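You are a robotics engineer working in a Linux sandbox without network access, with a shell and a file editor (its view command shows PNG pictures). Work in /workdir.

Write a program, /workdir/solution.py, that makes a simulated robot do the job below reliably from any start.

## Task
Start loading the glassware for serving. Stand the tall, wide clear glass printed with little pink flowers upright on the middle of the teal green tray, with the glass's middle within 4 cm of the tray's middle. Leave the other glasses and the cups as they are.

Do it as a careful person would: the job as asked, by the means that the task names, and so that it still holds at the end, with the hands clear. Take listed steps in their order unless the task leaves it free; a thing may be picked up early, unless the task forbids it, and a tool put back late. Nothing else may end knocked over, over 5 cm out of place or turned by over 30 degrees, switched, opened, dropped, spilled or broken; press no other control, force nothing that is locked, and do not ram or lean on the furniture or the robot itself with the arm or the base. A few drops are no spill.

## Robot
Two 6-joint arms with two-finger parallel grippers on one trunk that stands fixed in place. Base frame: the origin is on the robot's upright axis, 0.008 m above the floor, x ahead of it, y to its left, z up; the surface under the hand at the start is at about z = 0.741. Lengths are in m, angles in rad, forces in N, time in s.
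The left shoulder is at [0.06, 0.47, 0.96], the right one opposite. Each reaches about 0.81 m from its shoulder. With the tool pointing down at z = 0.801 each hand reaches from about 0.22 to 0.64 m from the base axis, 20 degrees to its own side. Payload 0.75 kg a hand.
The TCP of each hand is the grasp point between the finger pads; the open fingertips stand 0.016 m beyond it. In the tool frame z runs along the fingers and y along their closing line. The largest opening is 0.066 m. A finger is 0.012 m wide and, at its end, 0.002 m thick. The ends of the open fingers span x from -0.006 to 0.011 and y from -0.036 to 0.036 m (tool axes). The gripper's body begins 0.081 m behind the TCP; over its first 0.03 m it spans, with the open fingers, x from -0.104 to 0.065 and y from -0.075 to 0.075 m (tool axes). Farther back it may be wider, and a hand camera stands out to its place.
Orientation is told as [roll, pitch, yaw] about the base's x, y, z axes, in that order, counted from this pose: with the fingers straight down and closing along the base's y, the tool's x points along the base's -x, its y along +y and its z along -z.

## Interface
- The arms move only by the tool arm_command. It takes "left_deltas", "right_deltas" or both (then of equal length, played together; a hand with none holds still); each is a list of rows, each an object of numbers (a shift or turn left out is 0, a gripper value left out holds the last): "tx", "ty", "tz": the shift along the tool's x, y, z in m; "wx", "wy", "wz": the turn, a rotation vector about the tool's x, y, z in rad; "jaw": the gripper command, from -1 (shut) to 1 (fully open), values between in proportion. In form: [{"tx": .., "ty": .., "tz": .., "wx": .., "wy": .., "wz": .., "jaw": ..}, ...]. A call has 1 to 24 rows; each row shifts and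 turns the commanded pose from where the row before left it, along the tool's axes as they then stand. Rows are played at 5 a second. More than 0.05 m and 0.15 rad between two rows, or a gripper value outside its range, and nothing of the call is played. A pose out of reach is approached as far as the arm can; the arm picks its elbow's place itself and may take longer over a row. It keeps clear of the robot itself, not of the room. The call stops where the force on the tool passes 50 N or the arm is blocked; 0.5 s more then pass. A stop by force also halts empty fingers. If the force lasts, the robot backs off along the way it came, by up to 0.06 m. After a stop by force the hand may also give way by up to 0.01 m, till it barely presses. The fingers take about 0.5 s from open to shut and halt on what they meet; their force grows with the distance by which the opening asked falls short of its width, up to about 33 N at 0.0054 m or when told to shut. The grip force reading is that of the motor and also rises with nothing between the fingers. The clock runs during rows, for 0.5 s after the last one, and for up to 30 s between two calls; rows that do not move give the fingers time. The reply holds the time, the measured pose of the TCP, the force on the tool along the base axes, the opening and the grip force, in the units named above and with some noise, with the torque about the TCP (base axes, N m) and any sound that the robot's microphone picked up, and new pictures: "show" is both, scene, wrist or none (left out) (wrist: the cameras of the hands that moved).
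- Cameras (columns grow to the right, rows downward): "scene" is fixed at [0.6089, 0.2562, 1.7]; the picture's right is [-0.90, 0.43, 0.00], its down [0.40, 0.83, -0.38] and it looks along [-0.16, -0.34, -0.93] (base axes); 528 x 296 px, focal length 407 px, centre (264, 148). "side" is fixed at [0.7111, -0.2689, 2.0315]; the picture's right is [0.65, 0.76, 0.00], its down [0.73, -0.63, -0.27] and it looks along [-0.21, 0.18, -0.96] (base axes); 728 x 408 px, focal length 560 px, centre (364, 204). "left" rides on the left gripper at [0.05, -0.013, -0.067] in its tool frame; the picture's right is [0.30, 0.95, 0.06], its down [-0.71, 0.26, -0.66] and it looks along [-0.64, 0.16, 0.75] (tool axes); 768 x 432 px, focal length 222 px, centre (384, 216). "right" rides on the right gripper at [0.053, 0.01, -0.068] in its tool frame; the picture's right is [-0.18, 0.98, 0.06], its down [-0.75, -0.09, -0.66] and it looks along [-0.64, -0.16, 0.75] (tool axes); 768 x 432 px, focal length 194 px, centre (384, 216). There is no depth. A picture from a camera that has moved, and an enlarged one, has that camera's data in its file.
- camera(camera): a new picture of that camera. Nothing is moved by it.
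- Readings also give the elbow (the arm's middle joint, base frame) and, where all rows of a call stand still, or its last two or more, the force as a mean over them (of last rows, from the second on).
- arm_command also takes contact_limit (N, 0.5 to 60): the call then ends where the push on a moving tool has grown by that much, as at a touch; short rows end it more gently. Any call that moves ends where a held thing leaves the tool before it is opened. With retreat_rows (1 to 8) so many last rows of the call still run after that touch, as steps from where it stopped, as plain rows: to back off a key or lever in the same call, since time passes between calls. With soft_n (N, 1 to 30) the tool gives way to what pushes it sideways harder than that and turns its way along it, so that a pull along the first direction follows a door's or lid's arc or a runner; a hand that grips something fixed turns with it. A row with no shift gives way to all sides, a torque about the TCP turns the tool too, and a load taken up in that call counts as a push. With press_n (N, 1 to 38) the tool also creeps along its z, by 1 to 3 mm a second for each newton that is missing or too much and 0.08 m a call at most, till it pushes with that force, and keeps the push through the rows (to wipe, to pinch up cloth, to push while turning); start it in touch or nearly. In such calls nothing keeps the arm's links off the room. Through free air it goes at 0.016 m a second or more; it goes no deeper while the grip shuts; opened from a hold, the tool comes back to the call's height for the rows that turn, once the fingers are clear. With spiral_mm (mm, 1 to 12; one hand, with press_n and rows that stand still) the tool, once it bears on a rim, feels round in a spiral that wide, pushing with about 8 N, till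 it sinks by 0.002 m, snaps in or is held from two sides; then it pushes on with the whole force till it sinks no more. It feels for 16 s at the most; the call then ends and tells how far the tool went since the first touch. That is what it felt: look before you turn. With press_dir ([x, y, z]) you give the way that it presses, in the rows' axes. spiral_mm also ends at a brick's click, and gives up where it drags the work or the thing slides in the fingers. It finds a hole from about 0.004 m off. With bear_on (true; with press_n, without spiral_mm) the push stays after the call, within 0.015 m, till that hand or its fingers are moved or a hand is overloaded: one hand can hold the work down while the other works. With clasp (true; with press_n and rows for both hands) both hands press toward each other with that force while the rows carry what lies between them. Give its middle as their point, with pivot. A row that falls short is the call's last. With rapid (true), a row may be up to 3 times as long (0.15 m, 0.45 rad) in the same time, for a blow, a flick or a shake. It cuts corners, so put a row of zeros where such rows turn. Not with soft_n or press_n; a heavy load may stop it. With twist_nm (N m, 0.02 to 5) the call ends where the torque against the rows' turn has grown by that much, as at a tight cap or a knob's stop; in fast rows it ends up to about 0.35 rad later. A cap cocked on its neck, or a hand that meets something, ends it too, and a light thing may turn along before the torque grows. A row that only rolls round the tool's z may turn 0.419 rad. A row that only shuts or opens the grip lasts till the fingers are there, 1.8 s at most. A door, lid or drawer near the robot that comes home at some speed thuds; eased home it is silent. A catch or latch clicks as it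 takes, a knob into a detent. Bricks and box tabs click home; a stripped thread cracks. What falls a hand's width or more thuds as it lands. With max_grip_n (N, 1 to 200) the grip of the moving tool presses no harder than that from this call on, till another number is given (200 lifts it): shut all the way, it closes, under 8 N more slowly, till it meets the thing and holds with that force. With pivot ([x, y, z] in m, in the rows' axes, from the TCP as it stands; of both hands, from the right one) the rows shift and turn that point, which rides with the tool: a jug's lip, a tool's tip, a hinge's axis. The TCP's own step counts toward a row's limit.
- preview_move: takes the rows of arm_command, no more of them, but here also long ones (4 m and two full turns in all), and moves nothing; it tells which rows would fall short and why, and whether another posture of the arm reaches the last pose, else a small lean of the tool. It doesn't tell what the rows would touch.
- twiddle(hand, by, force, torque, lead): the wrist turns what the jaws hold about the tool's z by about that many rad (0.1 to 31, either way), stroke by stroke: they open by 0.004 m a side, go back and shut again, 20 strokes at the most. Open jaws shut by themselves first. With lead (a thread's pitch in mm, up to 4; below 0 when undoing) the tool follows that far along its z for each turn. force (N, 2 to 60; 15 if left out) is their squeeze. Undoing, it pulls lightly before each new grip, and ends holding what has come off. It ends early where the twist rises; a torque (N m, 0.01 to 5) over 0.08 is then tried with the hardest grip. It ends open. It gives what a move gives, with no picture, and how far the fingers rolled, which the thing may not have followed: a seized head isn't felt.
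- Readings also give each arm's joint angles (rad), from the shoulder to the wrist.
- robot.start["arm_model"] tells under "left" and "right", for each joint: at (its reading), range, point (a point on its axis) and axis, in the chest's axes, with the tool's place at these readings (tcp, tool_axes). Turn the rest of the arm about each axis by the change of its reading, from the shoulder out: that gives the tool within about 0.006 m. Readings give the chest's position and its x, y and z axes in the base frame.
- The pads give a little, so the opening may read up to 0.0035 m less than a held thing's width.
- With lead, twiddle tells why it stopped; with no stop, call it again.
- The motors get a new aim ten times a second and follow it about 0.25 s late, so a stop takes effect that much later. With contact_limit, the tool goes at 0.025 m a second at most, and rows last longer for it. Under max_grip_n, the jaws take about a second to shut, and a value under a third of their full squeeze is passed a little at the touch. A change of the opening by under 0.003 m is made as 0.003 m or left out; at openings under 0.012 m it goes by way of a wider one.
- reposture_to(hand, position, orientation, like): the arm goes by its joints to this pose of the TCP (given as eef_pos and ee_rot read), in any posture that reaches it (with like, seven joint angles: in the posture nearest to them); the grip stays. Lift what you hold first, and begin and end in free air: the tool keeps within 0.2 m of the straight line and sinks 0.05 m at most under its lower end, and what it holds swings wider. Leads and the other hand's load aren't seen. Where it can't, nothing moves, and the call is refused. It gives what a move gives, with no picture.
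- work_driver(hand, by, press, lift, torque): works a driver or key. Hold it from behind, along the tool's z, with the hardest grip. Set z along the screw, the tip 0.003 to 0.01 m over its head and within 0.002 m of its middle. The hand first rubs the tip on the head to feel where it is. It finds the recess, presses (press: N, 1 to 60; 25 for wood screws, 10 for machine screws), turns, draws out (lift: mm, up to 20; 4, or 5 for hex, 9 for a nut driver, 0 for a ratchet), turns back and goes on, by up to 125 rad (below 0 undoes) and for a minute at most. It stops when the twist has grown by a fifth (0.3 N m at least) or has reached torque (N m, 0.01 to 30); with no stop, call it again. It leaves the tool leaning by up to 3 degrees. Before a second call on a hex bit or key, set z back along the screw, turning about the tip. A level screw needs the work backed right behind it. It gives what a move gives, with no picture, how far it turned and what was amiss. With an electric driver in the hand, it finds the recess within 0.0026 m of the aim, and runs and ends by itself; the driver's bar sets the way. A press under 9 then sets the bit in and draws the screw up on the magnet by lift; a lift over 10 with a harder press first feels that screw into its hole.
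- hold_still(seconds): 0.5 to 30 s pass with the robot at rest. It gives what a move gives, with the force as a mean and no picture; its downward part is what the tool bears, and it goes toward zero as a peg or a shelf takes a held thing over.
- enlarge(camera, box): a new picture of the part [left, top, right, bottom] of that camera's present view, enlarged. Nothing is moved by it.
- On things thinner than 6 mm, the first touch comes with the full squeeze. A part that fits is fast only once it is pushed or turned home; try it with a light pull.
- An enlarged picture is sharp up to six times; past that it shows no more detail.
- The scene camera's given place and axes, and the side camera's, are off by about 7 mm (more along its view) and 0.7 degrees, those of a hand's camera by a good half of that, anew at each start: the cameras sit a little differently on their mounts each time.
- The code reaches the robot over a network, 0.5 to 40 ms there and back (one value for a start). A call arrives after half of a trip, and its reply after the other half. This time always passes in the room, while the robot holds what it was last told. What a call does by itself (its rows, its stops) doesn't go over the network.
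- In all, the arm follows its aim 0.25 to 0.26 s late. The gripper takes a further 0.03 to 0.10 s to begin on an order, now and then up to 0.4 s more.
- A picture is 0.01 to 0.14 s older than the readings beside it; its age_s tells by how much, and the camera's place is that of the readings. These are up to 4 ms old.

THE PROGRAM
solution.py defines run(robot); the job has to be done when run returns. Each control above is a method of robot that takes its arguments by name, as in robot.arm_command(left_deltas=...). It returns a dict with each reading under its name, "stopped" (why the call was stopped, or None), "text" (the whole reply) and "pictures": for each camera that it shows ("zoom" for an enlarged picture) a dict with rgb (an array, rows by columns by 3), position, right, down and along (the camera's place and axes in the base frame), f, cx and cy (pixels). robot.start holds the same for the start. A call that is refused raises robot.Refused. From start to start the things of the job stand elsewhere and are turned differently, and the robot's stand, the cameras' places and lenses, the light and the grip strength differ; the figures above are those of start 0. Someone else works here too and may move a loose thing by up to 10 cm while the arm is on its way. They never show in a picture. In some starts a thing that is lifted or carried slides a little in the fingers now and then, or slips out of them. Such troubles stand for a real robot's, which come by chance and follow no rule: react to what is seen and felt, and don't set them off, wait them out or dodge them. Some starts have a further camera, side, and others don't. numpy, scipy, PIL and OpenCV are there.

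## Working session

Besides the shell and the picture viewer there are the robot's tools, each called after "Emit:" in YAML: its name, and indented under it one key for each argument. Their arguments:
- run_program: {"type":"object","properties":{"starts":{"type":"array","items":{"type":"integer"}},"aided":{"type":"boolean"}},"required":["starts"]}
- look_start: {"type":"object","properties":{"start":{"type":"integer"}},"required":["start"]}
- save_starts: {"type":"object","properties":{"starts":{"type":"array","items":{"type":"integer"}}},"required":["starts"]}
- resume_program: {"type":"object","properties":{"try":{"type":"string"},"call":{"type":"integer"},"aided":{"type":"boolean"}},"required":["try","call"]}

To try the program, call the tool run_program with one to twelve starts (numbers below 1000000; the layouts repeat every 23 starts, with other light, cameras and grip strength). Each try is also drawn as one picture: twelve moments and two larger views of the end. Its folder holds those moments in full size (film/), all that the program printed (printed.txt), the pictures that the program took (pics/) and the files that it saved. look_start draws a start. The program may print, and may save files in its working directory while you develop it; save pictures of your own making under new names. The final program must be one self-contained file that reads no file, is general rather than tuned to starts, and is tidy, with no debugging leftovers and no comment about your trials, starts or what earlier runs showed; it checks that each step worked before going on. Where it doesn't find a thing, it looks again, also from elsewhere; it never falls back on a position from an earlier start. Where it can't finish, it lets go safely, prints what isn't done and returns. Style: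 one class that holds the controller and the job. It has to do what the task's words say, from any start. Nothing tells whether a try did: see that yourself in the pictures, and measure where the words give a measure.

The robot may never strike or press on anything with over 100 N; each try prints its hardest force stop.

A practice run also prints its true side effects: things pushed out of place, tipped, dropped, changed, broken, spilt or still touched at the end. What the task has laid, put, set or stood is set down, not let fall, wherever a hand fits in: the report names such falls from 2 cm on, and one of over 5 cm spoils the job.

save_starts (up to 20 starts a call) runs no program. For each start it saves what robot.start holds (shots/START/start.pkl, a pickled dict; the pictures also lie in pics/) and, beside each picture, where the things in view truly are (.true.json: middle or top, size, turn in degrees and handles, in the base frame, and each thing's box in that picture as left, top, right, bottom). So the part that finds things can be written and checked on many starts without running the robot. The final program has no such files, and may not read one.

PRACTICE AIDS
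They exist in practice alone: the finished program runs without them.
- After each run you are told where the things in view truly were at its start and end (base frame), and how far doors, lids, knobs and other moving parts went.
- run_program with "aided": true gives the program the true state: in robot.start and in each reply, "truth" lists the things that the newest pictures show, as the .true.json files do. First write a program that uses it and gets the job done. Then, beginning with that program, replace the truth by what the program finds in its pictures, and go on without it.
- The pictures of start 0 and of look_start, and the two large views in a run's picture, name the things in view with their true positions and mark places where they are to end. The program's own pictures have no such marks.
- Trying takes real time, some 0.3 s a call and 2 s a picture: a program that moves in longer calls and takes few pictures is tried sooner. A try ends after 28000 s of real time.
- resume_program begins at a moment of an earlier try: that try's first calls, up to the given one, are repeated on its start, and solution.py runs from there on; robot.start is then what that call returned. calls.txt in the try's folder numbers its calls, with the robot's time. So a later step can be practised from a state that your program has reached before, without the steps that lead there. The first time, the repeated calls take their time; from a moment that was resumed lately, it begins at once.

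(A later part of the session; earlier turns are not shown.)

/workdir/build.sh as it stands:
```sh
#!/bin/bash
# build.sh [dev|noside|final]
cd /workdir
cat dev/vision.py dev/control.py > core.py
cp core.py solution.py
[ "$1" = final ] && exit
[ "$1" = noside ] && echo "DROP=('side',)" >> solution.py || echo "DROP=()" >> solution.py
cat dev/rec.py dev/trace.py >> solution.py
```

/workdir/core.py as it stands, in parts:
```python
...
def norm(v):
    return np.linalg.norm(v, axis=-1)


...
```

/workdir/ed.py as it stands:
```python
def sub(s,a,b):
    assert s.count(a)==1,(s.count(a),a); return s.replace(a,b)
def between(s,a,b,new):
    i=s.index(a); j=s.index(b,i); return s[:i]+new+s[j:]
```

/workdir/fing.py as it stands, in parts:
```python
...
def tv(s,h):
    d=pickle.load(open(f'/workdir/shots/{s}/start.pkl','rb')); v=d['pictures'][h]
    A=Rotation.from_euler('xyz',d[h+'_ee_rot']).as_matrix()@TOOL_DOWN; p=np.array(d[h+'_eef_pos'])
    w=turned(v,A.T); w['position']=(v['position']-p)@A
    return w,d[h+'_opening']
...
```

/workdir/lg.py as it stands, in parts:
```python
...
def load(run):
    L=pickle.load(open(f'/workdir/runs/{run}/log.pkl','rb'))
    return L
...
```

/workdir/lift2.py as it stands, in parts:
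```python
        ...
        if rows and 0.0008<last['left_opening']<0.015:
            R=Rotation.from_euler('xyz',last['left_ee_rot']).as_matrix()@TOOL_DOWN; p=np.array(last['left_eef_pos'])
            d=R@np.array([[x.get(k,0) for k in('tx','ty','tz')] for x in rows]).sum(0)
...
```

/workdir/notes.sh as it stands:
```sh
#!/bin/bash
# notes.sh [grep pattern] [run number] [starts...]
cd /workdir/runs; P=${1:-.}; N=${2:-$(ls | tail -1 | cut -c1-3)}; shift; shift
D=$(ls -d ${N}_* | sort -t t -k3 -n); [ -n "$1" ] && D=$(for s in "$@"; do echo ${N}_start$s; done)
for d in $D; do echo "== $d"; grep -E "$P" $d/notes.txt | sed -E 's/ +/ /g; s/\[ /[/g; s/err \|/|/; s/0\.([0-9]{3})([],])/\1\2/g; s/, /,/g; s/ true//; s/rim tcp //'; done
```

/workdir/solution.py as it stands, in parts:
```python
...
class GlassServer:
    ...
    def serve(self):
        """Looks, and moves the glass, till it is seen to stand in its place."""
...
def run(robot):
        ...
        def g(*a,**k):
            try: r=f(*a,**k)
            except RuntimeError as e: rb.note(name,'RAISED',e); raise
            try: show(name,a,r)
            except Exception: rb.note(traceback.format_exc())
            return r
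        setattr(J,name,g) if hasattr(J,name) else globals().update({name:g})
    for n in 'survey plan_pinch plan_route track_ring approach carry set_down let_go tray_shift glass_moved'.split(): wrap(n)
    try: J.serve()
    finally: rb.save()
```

Emit:
run_program:
  starts: [40,63,24,25,29,30,31,35]
  aided: true

```text
start 40: the program ran to its end; ended at 65 s after 47 calls; force stops 0; side effects: none; picture: runs/021_start40/film.png
truly, at the start (base frame, m): floral glass middle [0.336, 0.858, 0.827], turned 121.0 degrees; tray green top [0.131, 1.093, 0.765], turned -180.0 degrees; plain highball glass middle [0.26, 0.797, 0.832], turned 72.0 degrees
truly, at the end (base frame, m): floral glass middle [0.133, 1.093, 0.832], turned 125.0 degrees; tray green top [0.131, 1.093, 0.765], turned -180.0 degrees; plain highball glass middle [0.26, 0.797, 0.832], turned 72.0 degrees; short glass middle [0.184, 0.833, 0.807], turned -163.0 degrees; short glass middle [0.092, 0.853, 0.807], turned 174.0 degrees; slim glass middle [0.429, 0.863, 0.833], turned 72.0 degrees; short glass middle [-0.028, 0.838, 0.807], turned -179.0 degrees
The flowered glass stands 0.3 cm from the teal tray's middle.

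start 63: the program ran to its end; ended at 72 s after 45 calls; force stops 0; side effects: none; picture: runs/021_start63/film.png
truly, at the start (base frame, m): floral glass middle [0.336, 0.858, 0.827], turned 121.0 degrees; tray green top [0.131, 1.093, 0.765], turned -180.0 degrees; plain highball glass middle [0.26, 0.797, 0.832], turned 72.0 degrees
truly, at the end (base frame, m): floral glass middle [0.127, 1.098, 0.832], turned 113.0 degrees; tray green top [0.131, 1.093, 0.765], turned -180.0 degrees
The flowered glass stands 0.9 cm from the teal tray's middle.

start 24: the program ran to its end; ended at 58 s after 45 calls; force stops 0; side effects: none; picture: runs/021_start24/film.png
truly, at the start (base frame, m): floral glass middle [0.393, -0.061, 0.727], turned 28.0 degrees; tray green top [0.618, 0.107, 0.67], turned 89.0 degrees; faceted glass middle [0.399, -0.21, 0.723], turned 54.0 degrees; slim glass middle [0.398, -0.143, 0.732], turned -21.0 degrees; mint plastic cup middle [0.457, -0.3, 0.713], turned -111.0 degrees; plastic cup middle [0.327, -0.269, 0.713], turned -54.0 degrees; short glass middle [0.369, 0.167, 0.708], turned 122.0 degrees; short glass middle [0.358, 0.087, 0.708], turned 123.0 degrees; pale grey plastic cup middle [0.521, -0.339, 0.713], turned 89.0 degrees; plain highball glass middle [0.347, 0.01, 0.731], turned -21.0 degrees; short glass middle [0.365, 0.262, 0.708], turned 100.0 degrees; plastic cup middle [0.428, -0.385, 0.713], turned -71.0 degrees; dimpled glass middle [0.486, 0.295, 0.705], turned 104.0 degrees; tray middle [0.616, -0.15, 0.677], turned 89.0 degrees; navy plastic cup middle [0.505, -0.429, 0.713], turned -111.0 degrees; mug middle [0.594, -0.371, 0.714], turned 99.0 degrees
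truly, at the end (base frame, m): floral glass middle [0.614, 0.093, 0.73], turned 30.0 degrees; tray green top [0.618, 0.107, 0.67], turned 89.0 degrees; plastic cup middle [0.327, -0.269, 0.713], turned -54.0 degrees; short glass middle [0.377, 0.368, 0.708], turned 104.0 degrees; short glass middle [0.365, 0.262, 0.708], turned 100.0 degrees; plastic cup middle [0.428, -0.385, 0.713], turned -71.0 degrees; dimpled glass middle [0.412, 0.461, 0.705], turned 79.0 degrees; faceted glass middle [0.399, -0.21, 0.723], turned 54.0 degrees; mint plastic cup middle [0.457, -0.3, 0.713], turned -111.0 degrees; dimpled glass middle [0.466, 0.382, 0.705], turned 104.0 degrees
The flowered glass stands 1.1 cm from the teal tray's middle.

start 25: the program ran to its end; ended at 70 s after 53 calls; force stops 0; side effects: none; picture: runs/021_start25/film.png
truly, at the start (base frame, m): floral glass middle [0.421, -0.048, 0.779], turned 35.0 degrees; tray green top [0.648, 0.128, 0.716], turned 89.0 degrees; short glass middle [0.425, 0.168, 0.758], turned 104.0 degrees; short glass middle [0.338, 0.132, 0.758], turned 130.0 degrees; short glass middle [0.371, 0.283, 0.758], turned 66.0 degrees; plain highball glass middle [0.357, 0.026, 0.783], turned -21.0 degrees; short glass middle [0.348, 0.389, 0.758], turned 65.0 degrees; dimpled glass middle [0.508, 0.33, 0.755], turned 104.0 degrees; slim glass middle [0.386, -0.13, 0.784], turned -18.0 degrees; dimpled glass middle [0.487, 0.422, 0.755], turned 104.0 degrees; faceted glass middle [0.412, -0.21, 0.774], turned 54.0 degrees; dimpled glass middle [0.613, 0.327, 0.755], turned 26.0 degrees; plastic cup middle [0.355, -0.296, 0.763], turned -153.0 degrees; dimpled glass middle [0.429, 0.508, 0.755],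 turned 79.0 degrees; tray middle [0.648, 0.128, 0.723], turned 89.0 degrees; dimpled glass middle [0.607, 0.441, 0.755], turned 104.0 degrees
truly, at the end (base frame, m): floral glass middle [0.651, 0.105, 0.783], turned 24.0 degrees; tray green top [0.648, 0.128, 0.716], turned 89.0 degrees; short glass middle [0.348, 0.389, 0.758], turned 65.0 degrees; plastic cup middle [0.355, -0.296, 0.763], turned -153.0 degrees; short glass middle [0.371, 0.283, 0.758], turned 66.0 degrees; faceted glass middle [0.412, -0.21, 0.774], turned 54.0 degrees; plastic cup middle [0.442, -0.397, 0.763], turned -71.0 degrees; dimpled glass middle [0.429, 0.508, 0.755], turned 79.0 degrees; slim glass middle [0.386, -0.13, 0.784], turned -18.0 degrees; short glass middle [0.338, 0.132, 0.758], turned 130.0 degrees; mint plastic cup middle [0.474, -0.307, 0.763], turned -111.0 degrees; dimpled glass middle [0.487, 0.422, 0.755], turned 104.0 degrees; short glass middle [0.425, 0.168, 0.758], turned 104.0 degrees; dimpled glass middle [0.508, 0.33, 0.755], turned 104.0 degrees
The flowered glass stands 2.1 cm from the teal tray's middle.

start 29: the program ran to its end; ended at 60 s after 46 calls; force stops 0; side effects: none; picture: runs/021_start29/film.png
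truly, at the start (base frame, m): floral glass middle [0.446, -0.028, 0.822], turned 43.0 degrees; tray green top [0.659, 0.181, 0.757], turned 96.0 degrees; dimpled glass middle [0.486, 0.371, 0.797], turned 112.0 degrees; short glass middle [0.385, 0.327, 0.801], turned 115.0 degrees; slim glass middle [0.43, -0.13, 0.828], turned -40.0 degrees; dimpled glass middle [0.451, 0.464, 0.797], turned 112.0 degrees; plain highball glass middle [0.372, 0.035, 0.827], turned -13.0 degrees; dimpled glass middle [0.591, 0.394, 0.797], turned 37.0 degrees; short glass middle [0.372, 0.216, 0.801], turned 56.0 degrees; faceted glass middle [0.462, -0.202, 0.818], turned 62.0 degrees; short glass middle [0.319, 0.436, 0.801], turned 85.0 degrees; dimpled glass middle [0.574, 0.5, 0.797], turned 112.0 degrees; dimpled glass middle [0.379, 0.544, 0.797], turned 87.0 degrees; short glass middle [0.402, 0.114, 0.801], turned 112.0 degrees; plastic cup middle [0.441, -0.301, 0.806], turned -109.0 degrees; dimpled glass middle [0.479, 0.57, 0.797], turned 62.0 degrees
truly, at the end (base frame, m): floral glass middle [0.653, 0.179, 0.827], turned 70.0 degrees; tray green top [0.659, 0.181, 0.757], turned 96.0 degrees; short glass middle [0.319, 0.436, 0.801], turned 85.0 degrees; short glass middle [0.385, 0.327, 0.801], turned 115.0 degrees; dimpled glass middle [0.379, 0.544, 0.797], turned 87.0 degrees; dimpled glass middle [0.451, 0.464, 0.797], turned 112.0 degrees; plastic cup middle [0.441, -0.301, 0.806], turned -109.0 degrees; short glass middle [0.372, 0.216, 0.801], turned 56.0 degrees; dimpled glass middle [0.486, 0.371, 0.797], turned 112.0 degrees; coaster middle [0.244, 0.641, 0.756], turned 106.0 degrees; dimpled glass middle [0.479, 0.57, 0.797], turned 62.0 degrees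; faceted glass middle [0.462, -0.202, 0.818], turned 62.0 degrees; slim glass middle [0.43, -0.13, 0.828], turned -40.0 degrees; coaster middle [0.387, 0.661, 0.756], turned 97.0 degrees; water jug middle [0.254, 0.786, 0.851], turned 67.0 degrees; plastic cup middle [0.519, -0.392, 0.806], turned -63.0 degrees
The flowered glass stands 0.6 cm from the teal tray's middle.

start 30: the program ran to its end; ended at 67 s after 49 calls; force stops 0; side effects: none; picture: runs/021_start30/film.png
truly, at the start (base frame, m): floral glass middle [0.37, -0.054, 0.807], turned 34.0 degrees; tray green top [0.612, 0.151, 0.744], turned 92.0 degrees; slim glass middle [0.34, -0.145, 0.813], turned 9.0 degrees; plain highball glass middle [0.32, 0.027, 0.812], turned -17.0 degrees; faceted glass middle [0.392, -0.214, 0.803], turned 58.0 degrees; short glass middle [0.335, 0.203, 0.787], turned 151.0 degrees; short glass middle [0.354, 0.305, 0.787], turned 76.0 degrees; short glass middle [0.355, 0.102, 0.787], turned 108.0 degrees; dimpled glass middle [0.455, 0.35, 0.783], turned 108.0 degrees; plastic cup middle [0.367, -0.327, 0.792], turned -127.0 degrees; mint plastic cup middle [0.462, -0.309, 0.792], turned -107.0 degrees; short glass middle [0.281, 0.428, 0.787], turned 95.0 degrees; dimpled glass middle [0.427, 0.444, 0.783], turned 108.0 degrees; dimpled glass middle [0.56, 0.366, 0.783], turned 33.0 degrees; pale grey plastic cup middle [0.535, -0.348, 0.792], turned 93.0 degrees; plastic cup middle [0.435, -0.405, 0.792], turned -67.0 degrees
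truly, at the end (base frame, m): floral glass middle [0.616, 0.144, 0.812], turned 28.0 degrees; tray green top [0.612, 0.151, 0.744], turned 92.0 degrees; short glass middle [0.281, 0.428, 0.787], turned 95.0 degrees; dimpled glass middle [0.361, 0.528, 0.783], turned 83.0 degrees; dimpled glass middle [0.427, 0.444, 0.783], turned 108.0 degrees; short glass middle [0.354, 0.305, 0.787], turned 76.0 degrees; plastic cup middle [0.367, -0.327, 0.792], turned -127.0 degrees; slim glass middle [0.34, -0.145, 0.813], turned 9.0 degrees; dimpled glass middle [0.461, 0.547, 0.783], turned 58.0 degrees; coaster middle [0.234, 0.633, 0.743], turned 102.0 degrees; dimpled glass middle [0.455, 0.35, 0.783], turned 108.0 degrees; faceted glass middle [0.392, -0.214, 0.803], turned 58.0 degrees; water jug middle [0.254, 0.776, 0.833], turned 63.0 degrees; coaster middle [0.377, 0.644, 0.743], turned 93.0 degrees; short glass middle [0.335, 0.203, 0.787], turned 151.0 degrees; dimpled glass middle [0.55, 0.471, 0.783], turned 108.0 degrees
The flowered glass stands 0.8 cm from the teal tray's middle.

start 31: the program ran to its end; ended at 71 s after 51 calls; force stops 0; side effects: none; picture: runs/021_start31/film.png
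truly, at the start (base frame, m): floral glass middle [0.382, -0.093, 0.791], turned 36.0 degrees; tray green top [0.608, 0.106, 0.729], turned 93.0 degrees; slim glass middle [0.39, -0.184, 0.796], turned -16.0 degrees; faceted glass middle [0.397, -0.256, 0.787], turned 59.0 degrees; plain highball glass middle [0.322, -0.021, 0.795], turned -16.0 degrees; short glass middle [0.379, 0.127, 0.771], turned 109.0 degrees; short glass middle [0.352, 0.276, 0.771], turned 109.0 degrees; mint plastic cup middle [0.447, -0.346, 0.775], turned -131.0 degrees; plastic cup middle [0.335, -0.367, 0.775], turned -49.0 degrees; dimpled glass middle [0.45, 0.298, 0.767], turned 109.0 degrees; short glass middle [0.356, 0.053, 0.771], turned 109.0 degrees; dimpled glass middle [0.421, 0.39, 0.767], turned 109.0 degrees; pale grey plastic cup middle [0.54, -0.386, 0.775], turned 94.0 degrees; dimpled glass middle [0.554, 0.315, 0.767], turned 34.0 degrees; short glass middle [0.28, 0.4, 0.771], turned 148.0 degrees; plastic cup middle [0.443, -0.443, 0.775], turned -66.0 degrees
truly, at the end (base frame, m): floral glass middle [0.608, 0.101, 0.795], turned 27.0 degrees; tray green top [0.608, 0.106, 0.729], turned 93.0 degrees; water jug middle [0.246, 0.713, 0.817], turned 64.0 degrees; dimpled glass middle [0.355, 0.472, 0.767], turned 84.0 degrees; short glass middle [0.28, 0.4, 0.771], turned 148.0 degrees; plastic cup middle [0.335, -0.367, 0.775], turned -49.0 degrees; coaster middle [0.229, 0.573, 0.728], turned 103.0 degrees; coaster middle [0.369, 0.586, 0.728], turned 94.0 degrees; dimpled glass middle [0.453, 0.492, 0.767], turned 59.0 degrees; faceted glass middle [0.397, -0.256, 0.787], turned 59.0 degrees; dimpled glass middle [0.421, 0.39, 0.767], turned 109.0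 degrees; slim glass middle [0.39, -0.184, 0.796], turned -16.0 degrees; mint plastic cup middle [0.447, -0.346, 0.775], turned -131.0 degrees; short glass middle [0.352, 0.276, 0.771], turned 109.0 degrees; plastic cup middle [0.443, -0.443, 0.775], turned -66.0 degrees; dimpled glass middle [0.45, 0.298, 0.767], turned 109.0 degrees
The flowered glass stands 0.5 cm from the teal tray's middle.

start 35: the program ran to its end; ended at 107 s after 73 calls; force stops 0; side effects: none; picture: runs/021_start35/film.png
truly, at the start (base frame, m): floral glass middle [0.359, -0.129, 0.794], turned 28.0 degrees; tray green top [0.606, 0.026, 0.73], turned 83.0 degrees; short glass middle [0.384, 0.088, 0.773], turned 98.0 degrees; short glass middle [0.383, 0.207, 0.773], turned 49.0 degrees; dimpled glass middle [0.485, 0.244, 0.769], turned 98.0 degrees; short glass middle [0.348, 0.019, 0.773], turned 98.0 degrees; slim glass middle [0.34, -0.221, 0.8], turned -27.0 degrees; faceted glass middle [0.334, -0.294, 0.79], turned 48.0 degrees; short glass middle [0.374, 0.335, 0.773], turned 98.0 degrees; plain highball glass middle [0.302, -0.049, 0.799], turned -27.0 degrees; dimpled glass middle [0.473, 0.34, 0.769], turned 98.0 degrees; dimpled glass middle [0.59, 0.242, 0.769], turned 23.0 degrees; mint plastic cup middle [0.387, -0.398, 0.778], turned -117.0 degrees; plastic cup middle [0.282, -0.404, 0.778], turned -122.0 degrees; tray middle [0.606, 0.026, 0.737], turned 83.0 degrees; dimpled glass middle [0.597, 0.346, 0.769], turned 98.0 degrees
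truly, at the end (base frame, m): floral glass middle [0.601, 0.031, 0.798], turned 19.0 degrees; tray green top [0.606, 0.026, 0.73], turned 83.0 degrees; plastic cup middle [0.345, -0.487, 0.778], turned -77.0 degrees; plastic cup middle [0.282, -0.404, 0.778], turned -122.0 degrees; navy plastic cup middle [0.424, -0.542, 0.778], turned -117.0 degrees; short glass middle [0.374, 0.335, 0.773], turned 98.0 degrees; mint plastic cup middle [0.387, -0.398, 0.778], turned -117.0 degrees; pale grey plastic cup middle [0.451, -0.447, 0.778], turned 83.0 degrees; short glass middle [0.383, 0.207, 0.773], turned 49.0 degrees; faceted glass middle [0.333, -0.302, 0.79], turned 48.0 degrees; olive plastic cup middle [0.489, -0.595, 0.778], turned -77.0 degrees; dimpled glass middle [0.422, 0.432, 0.769], turned 73.0 degrees; mug middle [0.527, -0.49, 0.78], turned 93.0 degrees; dimpled glass middle [0.473, 0.34, 0.769], turned 98.0 degrees; slim glass middle [0.339, -0.228, 0.8], turned -23.0 degrees; dimpled glass middle [0.485, 0.244, 0.769], turned 98.0 degrees
Setback: the glass has slid toward the fingertips and needs a new grip.
The flowered glass stands 0.8 cm from the teal tray's middle.
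```

```bash
cd /workdir && cat > nudge.py <<'E'
import glob,sys,lg,numpy as np
for f in sorted(glob.glob('runs/*/log.pkl')):
    run=f.split('/')[1]
    if run<sys.argv[1]: continue
    L=lg.load(run); seen=[]
    for i,(n,kw,r) in enumerate(L):
        for t in r.get('truth') or []:
            if t['name']=='floral glass' or 'centre' not in t: continue
            c=np.array(t['centre']); m=[s for s in seen if s[0]==t['name'] and np.linalg.norm(s[1]-c)<0.04]
            if not m: seen.append([t['name'],c,i]); continue
            s=m[0]
            if np.linalg.norm(s[1]-c)>0.0018 or t.get('tilt'): print(run,t['name'],'calls',s[2],i,((c-s[1])*1e3).round(),'tilt',t.get('tilt')) if 'glass' in t['name'] or np.linalg.norm(s[1]-c)>0.0018 else 0
            s[1:]=c,i
E
python3 nudge.py 010; ./notes.sh "survey|plan|app|rim|WIDE|RAISED|done|STOP" 021 35 | cut -c1-150 | head -24
```

```text
011_start21 tray calls 56 57 [2. 0. 0.] tilt 0
011_start21 tray calls 129 130 [3. 0. 0.] tilt 0
016_start21 tray calls 62 63 [2. 0. 0.] tilt 0
016_start41 tray calls 34 35 [3. 0. 0.] tilt 0
016_start41 plain highball glass calls 76 77 [-1.  5.  0.] tilt 0
017_start67 plain highball glass calls 55 56 [-1.  2.  1.] tilt 2
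017_start67 plain highball glass calls 56 57 [0. 1. 0.] tilt 2
017_start67 plain highball glass calls 57 58 [ 1. -2.  0.] tilt 1
017_start67 plain highball glass calls 58 59 [0. 0. 0.] tilt 1
017_start67 plain highball glass calls 61 62 [0. 1. 1.] tilt 1
017_start67 plain highball glass calls 62 63 [0. 0. 0.] tilt 1
017_start67 plain highball glass calls 63 64 [0. 0. 0.] tilt 1
017_start67 plain highball glass calls 64 71 [0. 0. 0.] tilt 1
017_start67 plain highball glass calls 71 72 [0. 0. 0.] tilt 1
017_start67 plain highball glass calls 72 73 [0. 0. 0.] tilt 1
017_start67 plain highball glass calls 73 74 [0. 0. 0.] tilt 1
017_start67 plain highball glass calls 74 75 [0. 0. 0.] tilt 1
017_start67 plain highball glass calls 75 76 [0. 0. 0.] tilt 1
017_start67 plain highball glass calls 76 77 [0. 0. 0.] tilt 1
017_start67 plain highball glass calls 77 78 [0. 0. 0.] tilt 1
017_start67 plain highball glass calls 78 79 [0. 0. 0.] tilt 1
017_start67 plain highball glass calls 79 80 [0. 0. 0.] tilt 1
017_start67 plain highball glass calls 80 81 [0. 0. 0.] tilt 1
017_start67 plain highball glass calls 81 82 [0. 0. 0.] tilt 1
017_start67 plain highball glass calls 82 83 [0. 0. 0.] tilt 1
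017_start67 plain highball glass calls 83 84 [0. 1. 0.] tilt 1
017_start67 plain highball glass calls 84 85 [0. 0. 0.] tilt 1
017_start67 plain highball glass calls 85 86 [0. 0. 0.] tilt 1
017_start67 plain highball glass calls 86 87 [0. 0. 0.] tilt 1
017_start67 plain highball glass calls 87 88 [-2.  0.  0.] tilt 3
017_start67 plain highball glass calls 88 89 [0. 0. 0.] tilt 3
017_start67 plain highball glass calls 89 90 [0. 0. 0.] tilt 3
017_start67 plain highball glass calls 90 91 [0. 0. 0.] tilt 3
017_start67 plain highball glass calls 91 92 [0. 0. 0.] tilt 3
017_start67 plain highball glass calls 92 93 [0. 0. 0.] tilt 3
017_start67 plain highball glass calls 93 94 [0. 0. 0.] tilt 3
017_start67 plain highball glass calls 94 95 [0. 0. 0.] tilt 3
017_start67 plain highball glass calls 95 96 [0. 0. 0.] tilt 3
017_start67 plain highball glass calls 96 97 [0. 0. 0.] tilt 3
017_start67 plain highball glass calls 97 98 [0. 0. 0.] tilt 3
017_start67 plain highball glass calls 98 99 [0. 0. 0.] tilt 3
017_start67 plain highball glass calls 99 100 [0. 0. 0.] tilt 3
017_start67 plain highball glass calls 100 101 [0. 0. 0.] tilt 3
017_start67 plain highball glass calls 101 102 [0. 0. 0.] tilt 3
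017_start67 plain highball glass calls 102 103 [0. 0. 0.] tilt 3
017_start67 plain highball glass calls 103 104 [0. 0. 0.] tilt 3
017_start67 plain highball glass calls 104 105 [0. 0. 0.] tilt 3
017_start67 plain highball glass calls 105 106 [0. 0. 0.] tilt 3
017_start67 plain highball glass calls 106 107 [0. 0. 0.] tilt 3
017_start67 plain highball glass calls 107 108 [0. 0. 0.] tilt 3
017_start67 plain highball glass calls 108 109 [0. 0. 0.] tilt 3
017_start67 plain highball glass calls 109 110 [0. 0. 0.] tilt 3
017_start67 plain highball glass calls 110 111 [0. 0. 0.] tilt 3
017_start67 plain highball glass calls 111 112 [0. 0. 0.] tilt 3
019_start28 tray calls 17 18 [ 6. -1.  0.] tilt 0
021_start25 tray calls 23 24 [2. 0. 0.] tilt 0
021_start35 slim glass calls 18 19 [-1. -7.  0.] tilt 0
021_start35 faceted glass calls 18 19 [-1. -8.  0.] tilt 0
== 021_start35
[5] survey [0.36 -0.109 874] r 0.0439 way [0.243 0.16 -0. ] [('scene',1.0,1.0,18)] | [359,-129,794] tilt 0 ([726,863],0.044)
[5] plan left 1 [30. -53. -5.] {'depth': 36,'gap': 12,'room': 14,'eye': 14,'spare': 9}
[9] app tcp [287 -96 966] op 0.0399 c [-11 26 127] d 0.0442 n [0 1] cov 0 err [-1 1 -2] | [359,-129,794] tilt 0
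[11] [301 -125 915] op 0.0399 c [-4 38 67] d [-1 0 -1] n [0 1] cov 0.69 err [-1 0 0] | [359,-129,794] tilt 0
[13] [312 -137 888] op 0.0399 c [-4 40 35] d [-1 1 0] n [-1 1] cov 0.65 err [-1 0 0] | [359,-129,794] tilt 0
[17] [329 -157 846] op 0.0053 c [-4 42 -13] d [-2 -1 0] n [-1 1] cov 0.35 | [359,-129,795] tilt 1
[20] [324 -156 891] op 0.0028 c [-4 40 -12] d [0 -2 1] n [-1 0] cov 0.1 | [357,-129,811] tilt 3
[20] WIDE tcp [324 -156 891] op 0.0028 c [7 46 18] d [10 4 31] n [2 -2] cov 0.46 | [357,-129,811] tilt 3
[20] carry RAISED the glass has slid toward the fingertips and needs a new grip
[30] set_down done [327 -160 874] 42.7 (array([3,-1,-5]),'')
[33] let_go done [289 -121 983] 49.8 
[36] survey [0.363 -0.11 874] r 0.0439 way [0.24 0.161 -0. ] [('scene',1.0,1.0,17)] | [362,-0.13,794] tilt 0 ([726,863],0.044)
[36] plan left 1 [30. -52. -5.] {'depth': 36,'gap': 14,'room': 12,'eye': 14,'spare': 9}
[40] app tcp [291 -97 968] op 0.0395 c [-9 26 128] d 0.0441 n [0 1] cov 0 err [-1 1 -1] | [362,-0.13,794] tilt 0
[42] [302 -126 914] op 0.0395 c [-8 40 69] d [-2 0 0] n [-1 1] cov 0.69 err [-1 1 -2] | [362,-0.13,794] tilt 0
[44] [318 -141 889] op 0.0395 c [-1 39 35] d [-1 1 0] n [-1 1] cov 0.67 err [0 0 0] | [362,-0.13,794] tilt 0
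[48] [332 -157 843] op 0.0066 c [-7 43 -16] d [-3 0 -4] n [-2 1] cov 0.27 err [5 -2 1] | [359,-128,794] tilt 0
[51] [328 -157 887] op 0.0066 c [-3 43 -16] d [4 0 0] n [-1 3] cov 0.32 | [355,-129,837] tilt 2
[53] [412 -101 891] op 0.0066 c [-4 43 -15] d [3 0 0] n [1 2] cov 0.35 | [439,-074,0.84] tilt 2
[55] [493 -49 892] op 0.0066 c [-3 43 -16] d [4 0 0] n [-1 4] cov 0.34 | [521,-023,841] tilt 2
[57] [569 9 890] op 0.0066 c [-3 43 -16] d [4 0 0] n [-2 3] cov 0.28 | [597,034,839] tilt 2
[58] carry done [569 9 890] 87.7 (array([240,162,45]),'')
[67] set_down done [571 7 849] 96.4 (array([244,158,3]),'')
```

```bash
cd /workdir && ./build.sh dev && python3 - <<'E'
from ed import *
s=open('solution.py').read()
s=sub(s,"    try: J.serve()",'''    mode=int(round(1e4*robot.start['left_eef_pos'][0]))%3; print('fake mode',mode)
    if mode==0: J.find_trays=lambda: [(v,None) for v in map(J.look,J.fixed)]
    else:
        real=J.survey
        def fake():
            sc=real(); J.survey=real; d=np.array([-0.05,0.06,0]); sc.way=sc.way+d
            for t in {id(x.tray):x.tray for x in sc.sights}.values(): t.centre=t.centre+d
            return sc
        J.survey=fake; ts=J.tray_shift; n=[0]
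        def late(sc):
            n[0]+=1; return np.zeros(3) if n[0]<=mode else ts(sc)
        J.tray_shift=late
    try: J.serve()''')
open('solution.py','w').write(s)
import pickle
print({s:int(round(1e4*pickle.load(open(f'shots/{s}/start.pkl','rb'))['left_eef_pos'][0]))%3 for s in (32,34,37,38,39,43,46,47,48,51,52,53,54,55,56,57,58,59)})
E
```

```text
{32: 1, 34: 1, 37: 1, 38: 1, 39: 0, 43: 2, 46: 2, 47: 1, 48: 0, 51: 1, 52: 2, 53: 1, 54: 2, 55: 2, 56: 2, 57: 2, 58: 2, 59: 2}
```

```bash
cd /workdir && ls && cat build.sh && wc -l dev/*.py solution.py && tail -80 solution.py
```

```text
band.py
build.sh
calls.py
cmdp.py
core.py
core_old.py
data.py
dev
dump.py
ed.py
fing.py
fing2.py
fing3.py
gather.py
gather2.py
lag.py
lg.py
lift.py
lift2.py
mm.py
mont.py
notes.sh
nudge.py
par.py
pics
replay.py
rf.py
rp1.py
rp2.py
rp3.py
rp4.py
runs
shots
solution.py
start0
t.py
tilts.py
tl.py
trk.py
trk2.py
trk3.py
trk4.py
trv.py
v
zf.py
#!/bin/bash
# build.sh [dev|noside|final]
cd /workdir
cat dev/vision.py dev/control.py > core.py
cp core.py solution.py
[ "$1" = final ] && exit
[ "$1" = noside ] && echo "DROP=('side',)" >> solution.py || echo "DROP=()" >> solution.py
cat dev/rec.py dev/trace.py >> solution.py
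    50 dev/aided0.py
   763 dev/control.py
   548 dev/control_v1.py
   693 dev/control_v2.py
   693 dev/control_v3.py
    26 dev/exp1.py
    29 dev/exp2.py
    15 dev/kin.py
   111 dev/motion0.py
    25 dev/rec.py
    33 dev/trace.py
   364 dev/vision.py
   314 dev/vision_v1.py
   316 dev/vision_v2.py
   358 dev/vision_v3.py
  1198 solution.py
  5536 total
                if unseen == SEARCHES:
                    break
        for hand in HANDS:
            self.park(hand)
        print("Not done: the flowered glass isn't seen standing on the middle of the teal tray.")


def run(robot):
    GlassServer(robot).serve()
DROP=()

class Rec:
    """Development recorder."""
    def __init__(s,robot,drop=()):
        import copy
        s.r=robot; s.start=dict(robot.start); s.Refused=robot.Refused; s.log=[]; s.truth=robot.start.get('truth'); s.notes=[]
        s.keep('start',{},robot.start)
        s.start['pictures']={k:v for k,v in robot.start['pictures'].items() if k not in drop}
    def keep(s,name,kw,r):
        import cv2
        r=dict(r); r['pictures']={k:{**v,'rgb':cv2.imencode('.png',v['rgb'])[1]} for k,v in (r.get('pictures') or {}).items()}
        if r.get('truth'): s.truth=r['truth']
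        s.log.append((name,kw,r))
    def note(s,*a): s.notes.append('[%d] '%(len(s.log)-1)+' '.join(map(str,a)))
    def __getattr__(s,name):
        def f(**kw):
            r=getattr(s.r,name)(**kw); s.keep(name,kw,r)
            if r.get('stopped'): s.note('STOPPED',r['stopped'])
            for k in r:
                if 'sound' in k or 'heard' in k: s.note('SOUND',k,r[k])
            return r
        return f
    def save(s):
        import pickle
        pickle.dump(s.log,open('log.pkl','wb')); open('notes.txt','w').write('\n'.join(s.notes)+'\n')

def run(robot):
    import time,traceback
    np.set_printoptions(precision=3,suppress=True,linewidth=200)
    rb=Rec(robot,DROP); J=GlassServer(rb)
    def mm(v): return (np.asarray(v)*1e3).round().astype(int)
    def truth():
        g=[t for t in (rb.truth or []) if t['name']=='floral glass']
        return g[0] if g else None
    def show(name,a,r):
        g=truth(); tt=f"| true {g['centre']} tilt {g['tilt']}" if g else ''
        if name=='survey':
            rb.note('survey',r.centre,'r %.4f'%r.radius,'way',r.way,[(s.view['name'],round(s.tray.cover,2),round(s.glass.cover,2),getattr(s.glass,'flowers',None)) for s in r.sights],tt,g and (g['foot_top_z'],g['size'][1]/2))
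        elif name=='plan_pinch': rb.note('plan',r.hand,r.side,np.degrees([r.lean,r.heading,r.veer]).round(),{k:int(v*1e3) for k,v in vars(r).items() if k in('gap','room','spare','depth','eye')})
        elif name=='plan_route': rb.note('route mid',mm(r[0][30]-r[0][-1]/2),'lift',mm(r[1]))
        elif name in('track_ring','approach'):
            h=a[0]['name'] if name=='track_ring' else a[1].hand; p,R=J.pose(h)
            n=R@r.normal; c=p+tilt_to(n).T@R@r.centre
            rb.note({STANDING:'rim',SETTLING:'rim',HELD:'rim',SLIDING:'WIDE'}[a[2]] if name=='track_ring' else 'app','tcp',mm(p),'op',J.readings[h+'_opening'],'c',mm(r.centre),'d',mm(r.centre-a[1].centre) if name=='track_ring' else '%.4f'%r.radius,'n',np.degrees(n[:2]).round().astype(int),'cov',round(getattr(r,'cover',0),2),'err',mm(c-[*g['centre'][:2],g['centre'][2]+g['size'][2]/2]) if g and not g['tilt'] else '',tt)
        elif name in('tray_shift','glass_moved'): rb.note(name,mm(r))
        else: h=a[0] if isinstance(a[0],str) else a[-1].hand; rb.note(name,'done',mm(J.pose(h)[0]),J.readings['time'],(mm(J.foot(a[-1])-a[-1].stood),'stalled'*int(a[-1].stalled)) if name!='let_go' else '')
    def wrap(name):
        f=getattr(J,name,None) or globals()[name]
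        def g(*a,**k):
            try: r=f(*a,**k)
            except RuntimeError as e: rb.note(name,'RAISED',e); raise
            try: show(name,a,r)
            except Exception: rb.note(traceback.format_exc())
            return r
        setattr(J,name,g) if hasattr(J,name) else globals().update({name:g})
    for n in 'survey plan_pinch plan_route track_ring approach carry set_down let_go tray_shift glass_moved'.split(): wrap(n)
    mode=int(round(1e4*robot.start['left_eef_pos'][0]))%3; print('fake mode',mode)
    if mode==0: J.find_trays=lambda: [(v,None) for v in map(J.look,J.fixed)]
    else:
        real=J.survey
        def fake():
            sc=real(); J.survey=real; d=np.array([-0.05,0.06,0]); sc.way=sc.way+d
            for t in {id(x.tray):x.tray for x in sc.sights}.values(): t.centre=t.centre+d
            return sc
        J.survey=fake; ts=J.tray_shift; n=[0]
        def late(sc):
            n[0]+=1; return np.zeros(3) if n[0]<=mode else ts(sc)
        J.tray_shift=late
    try: J.serve()
    finally: rb.save()
```

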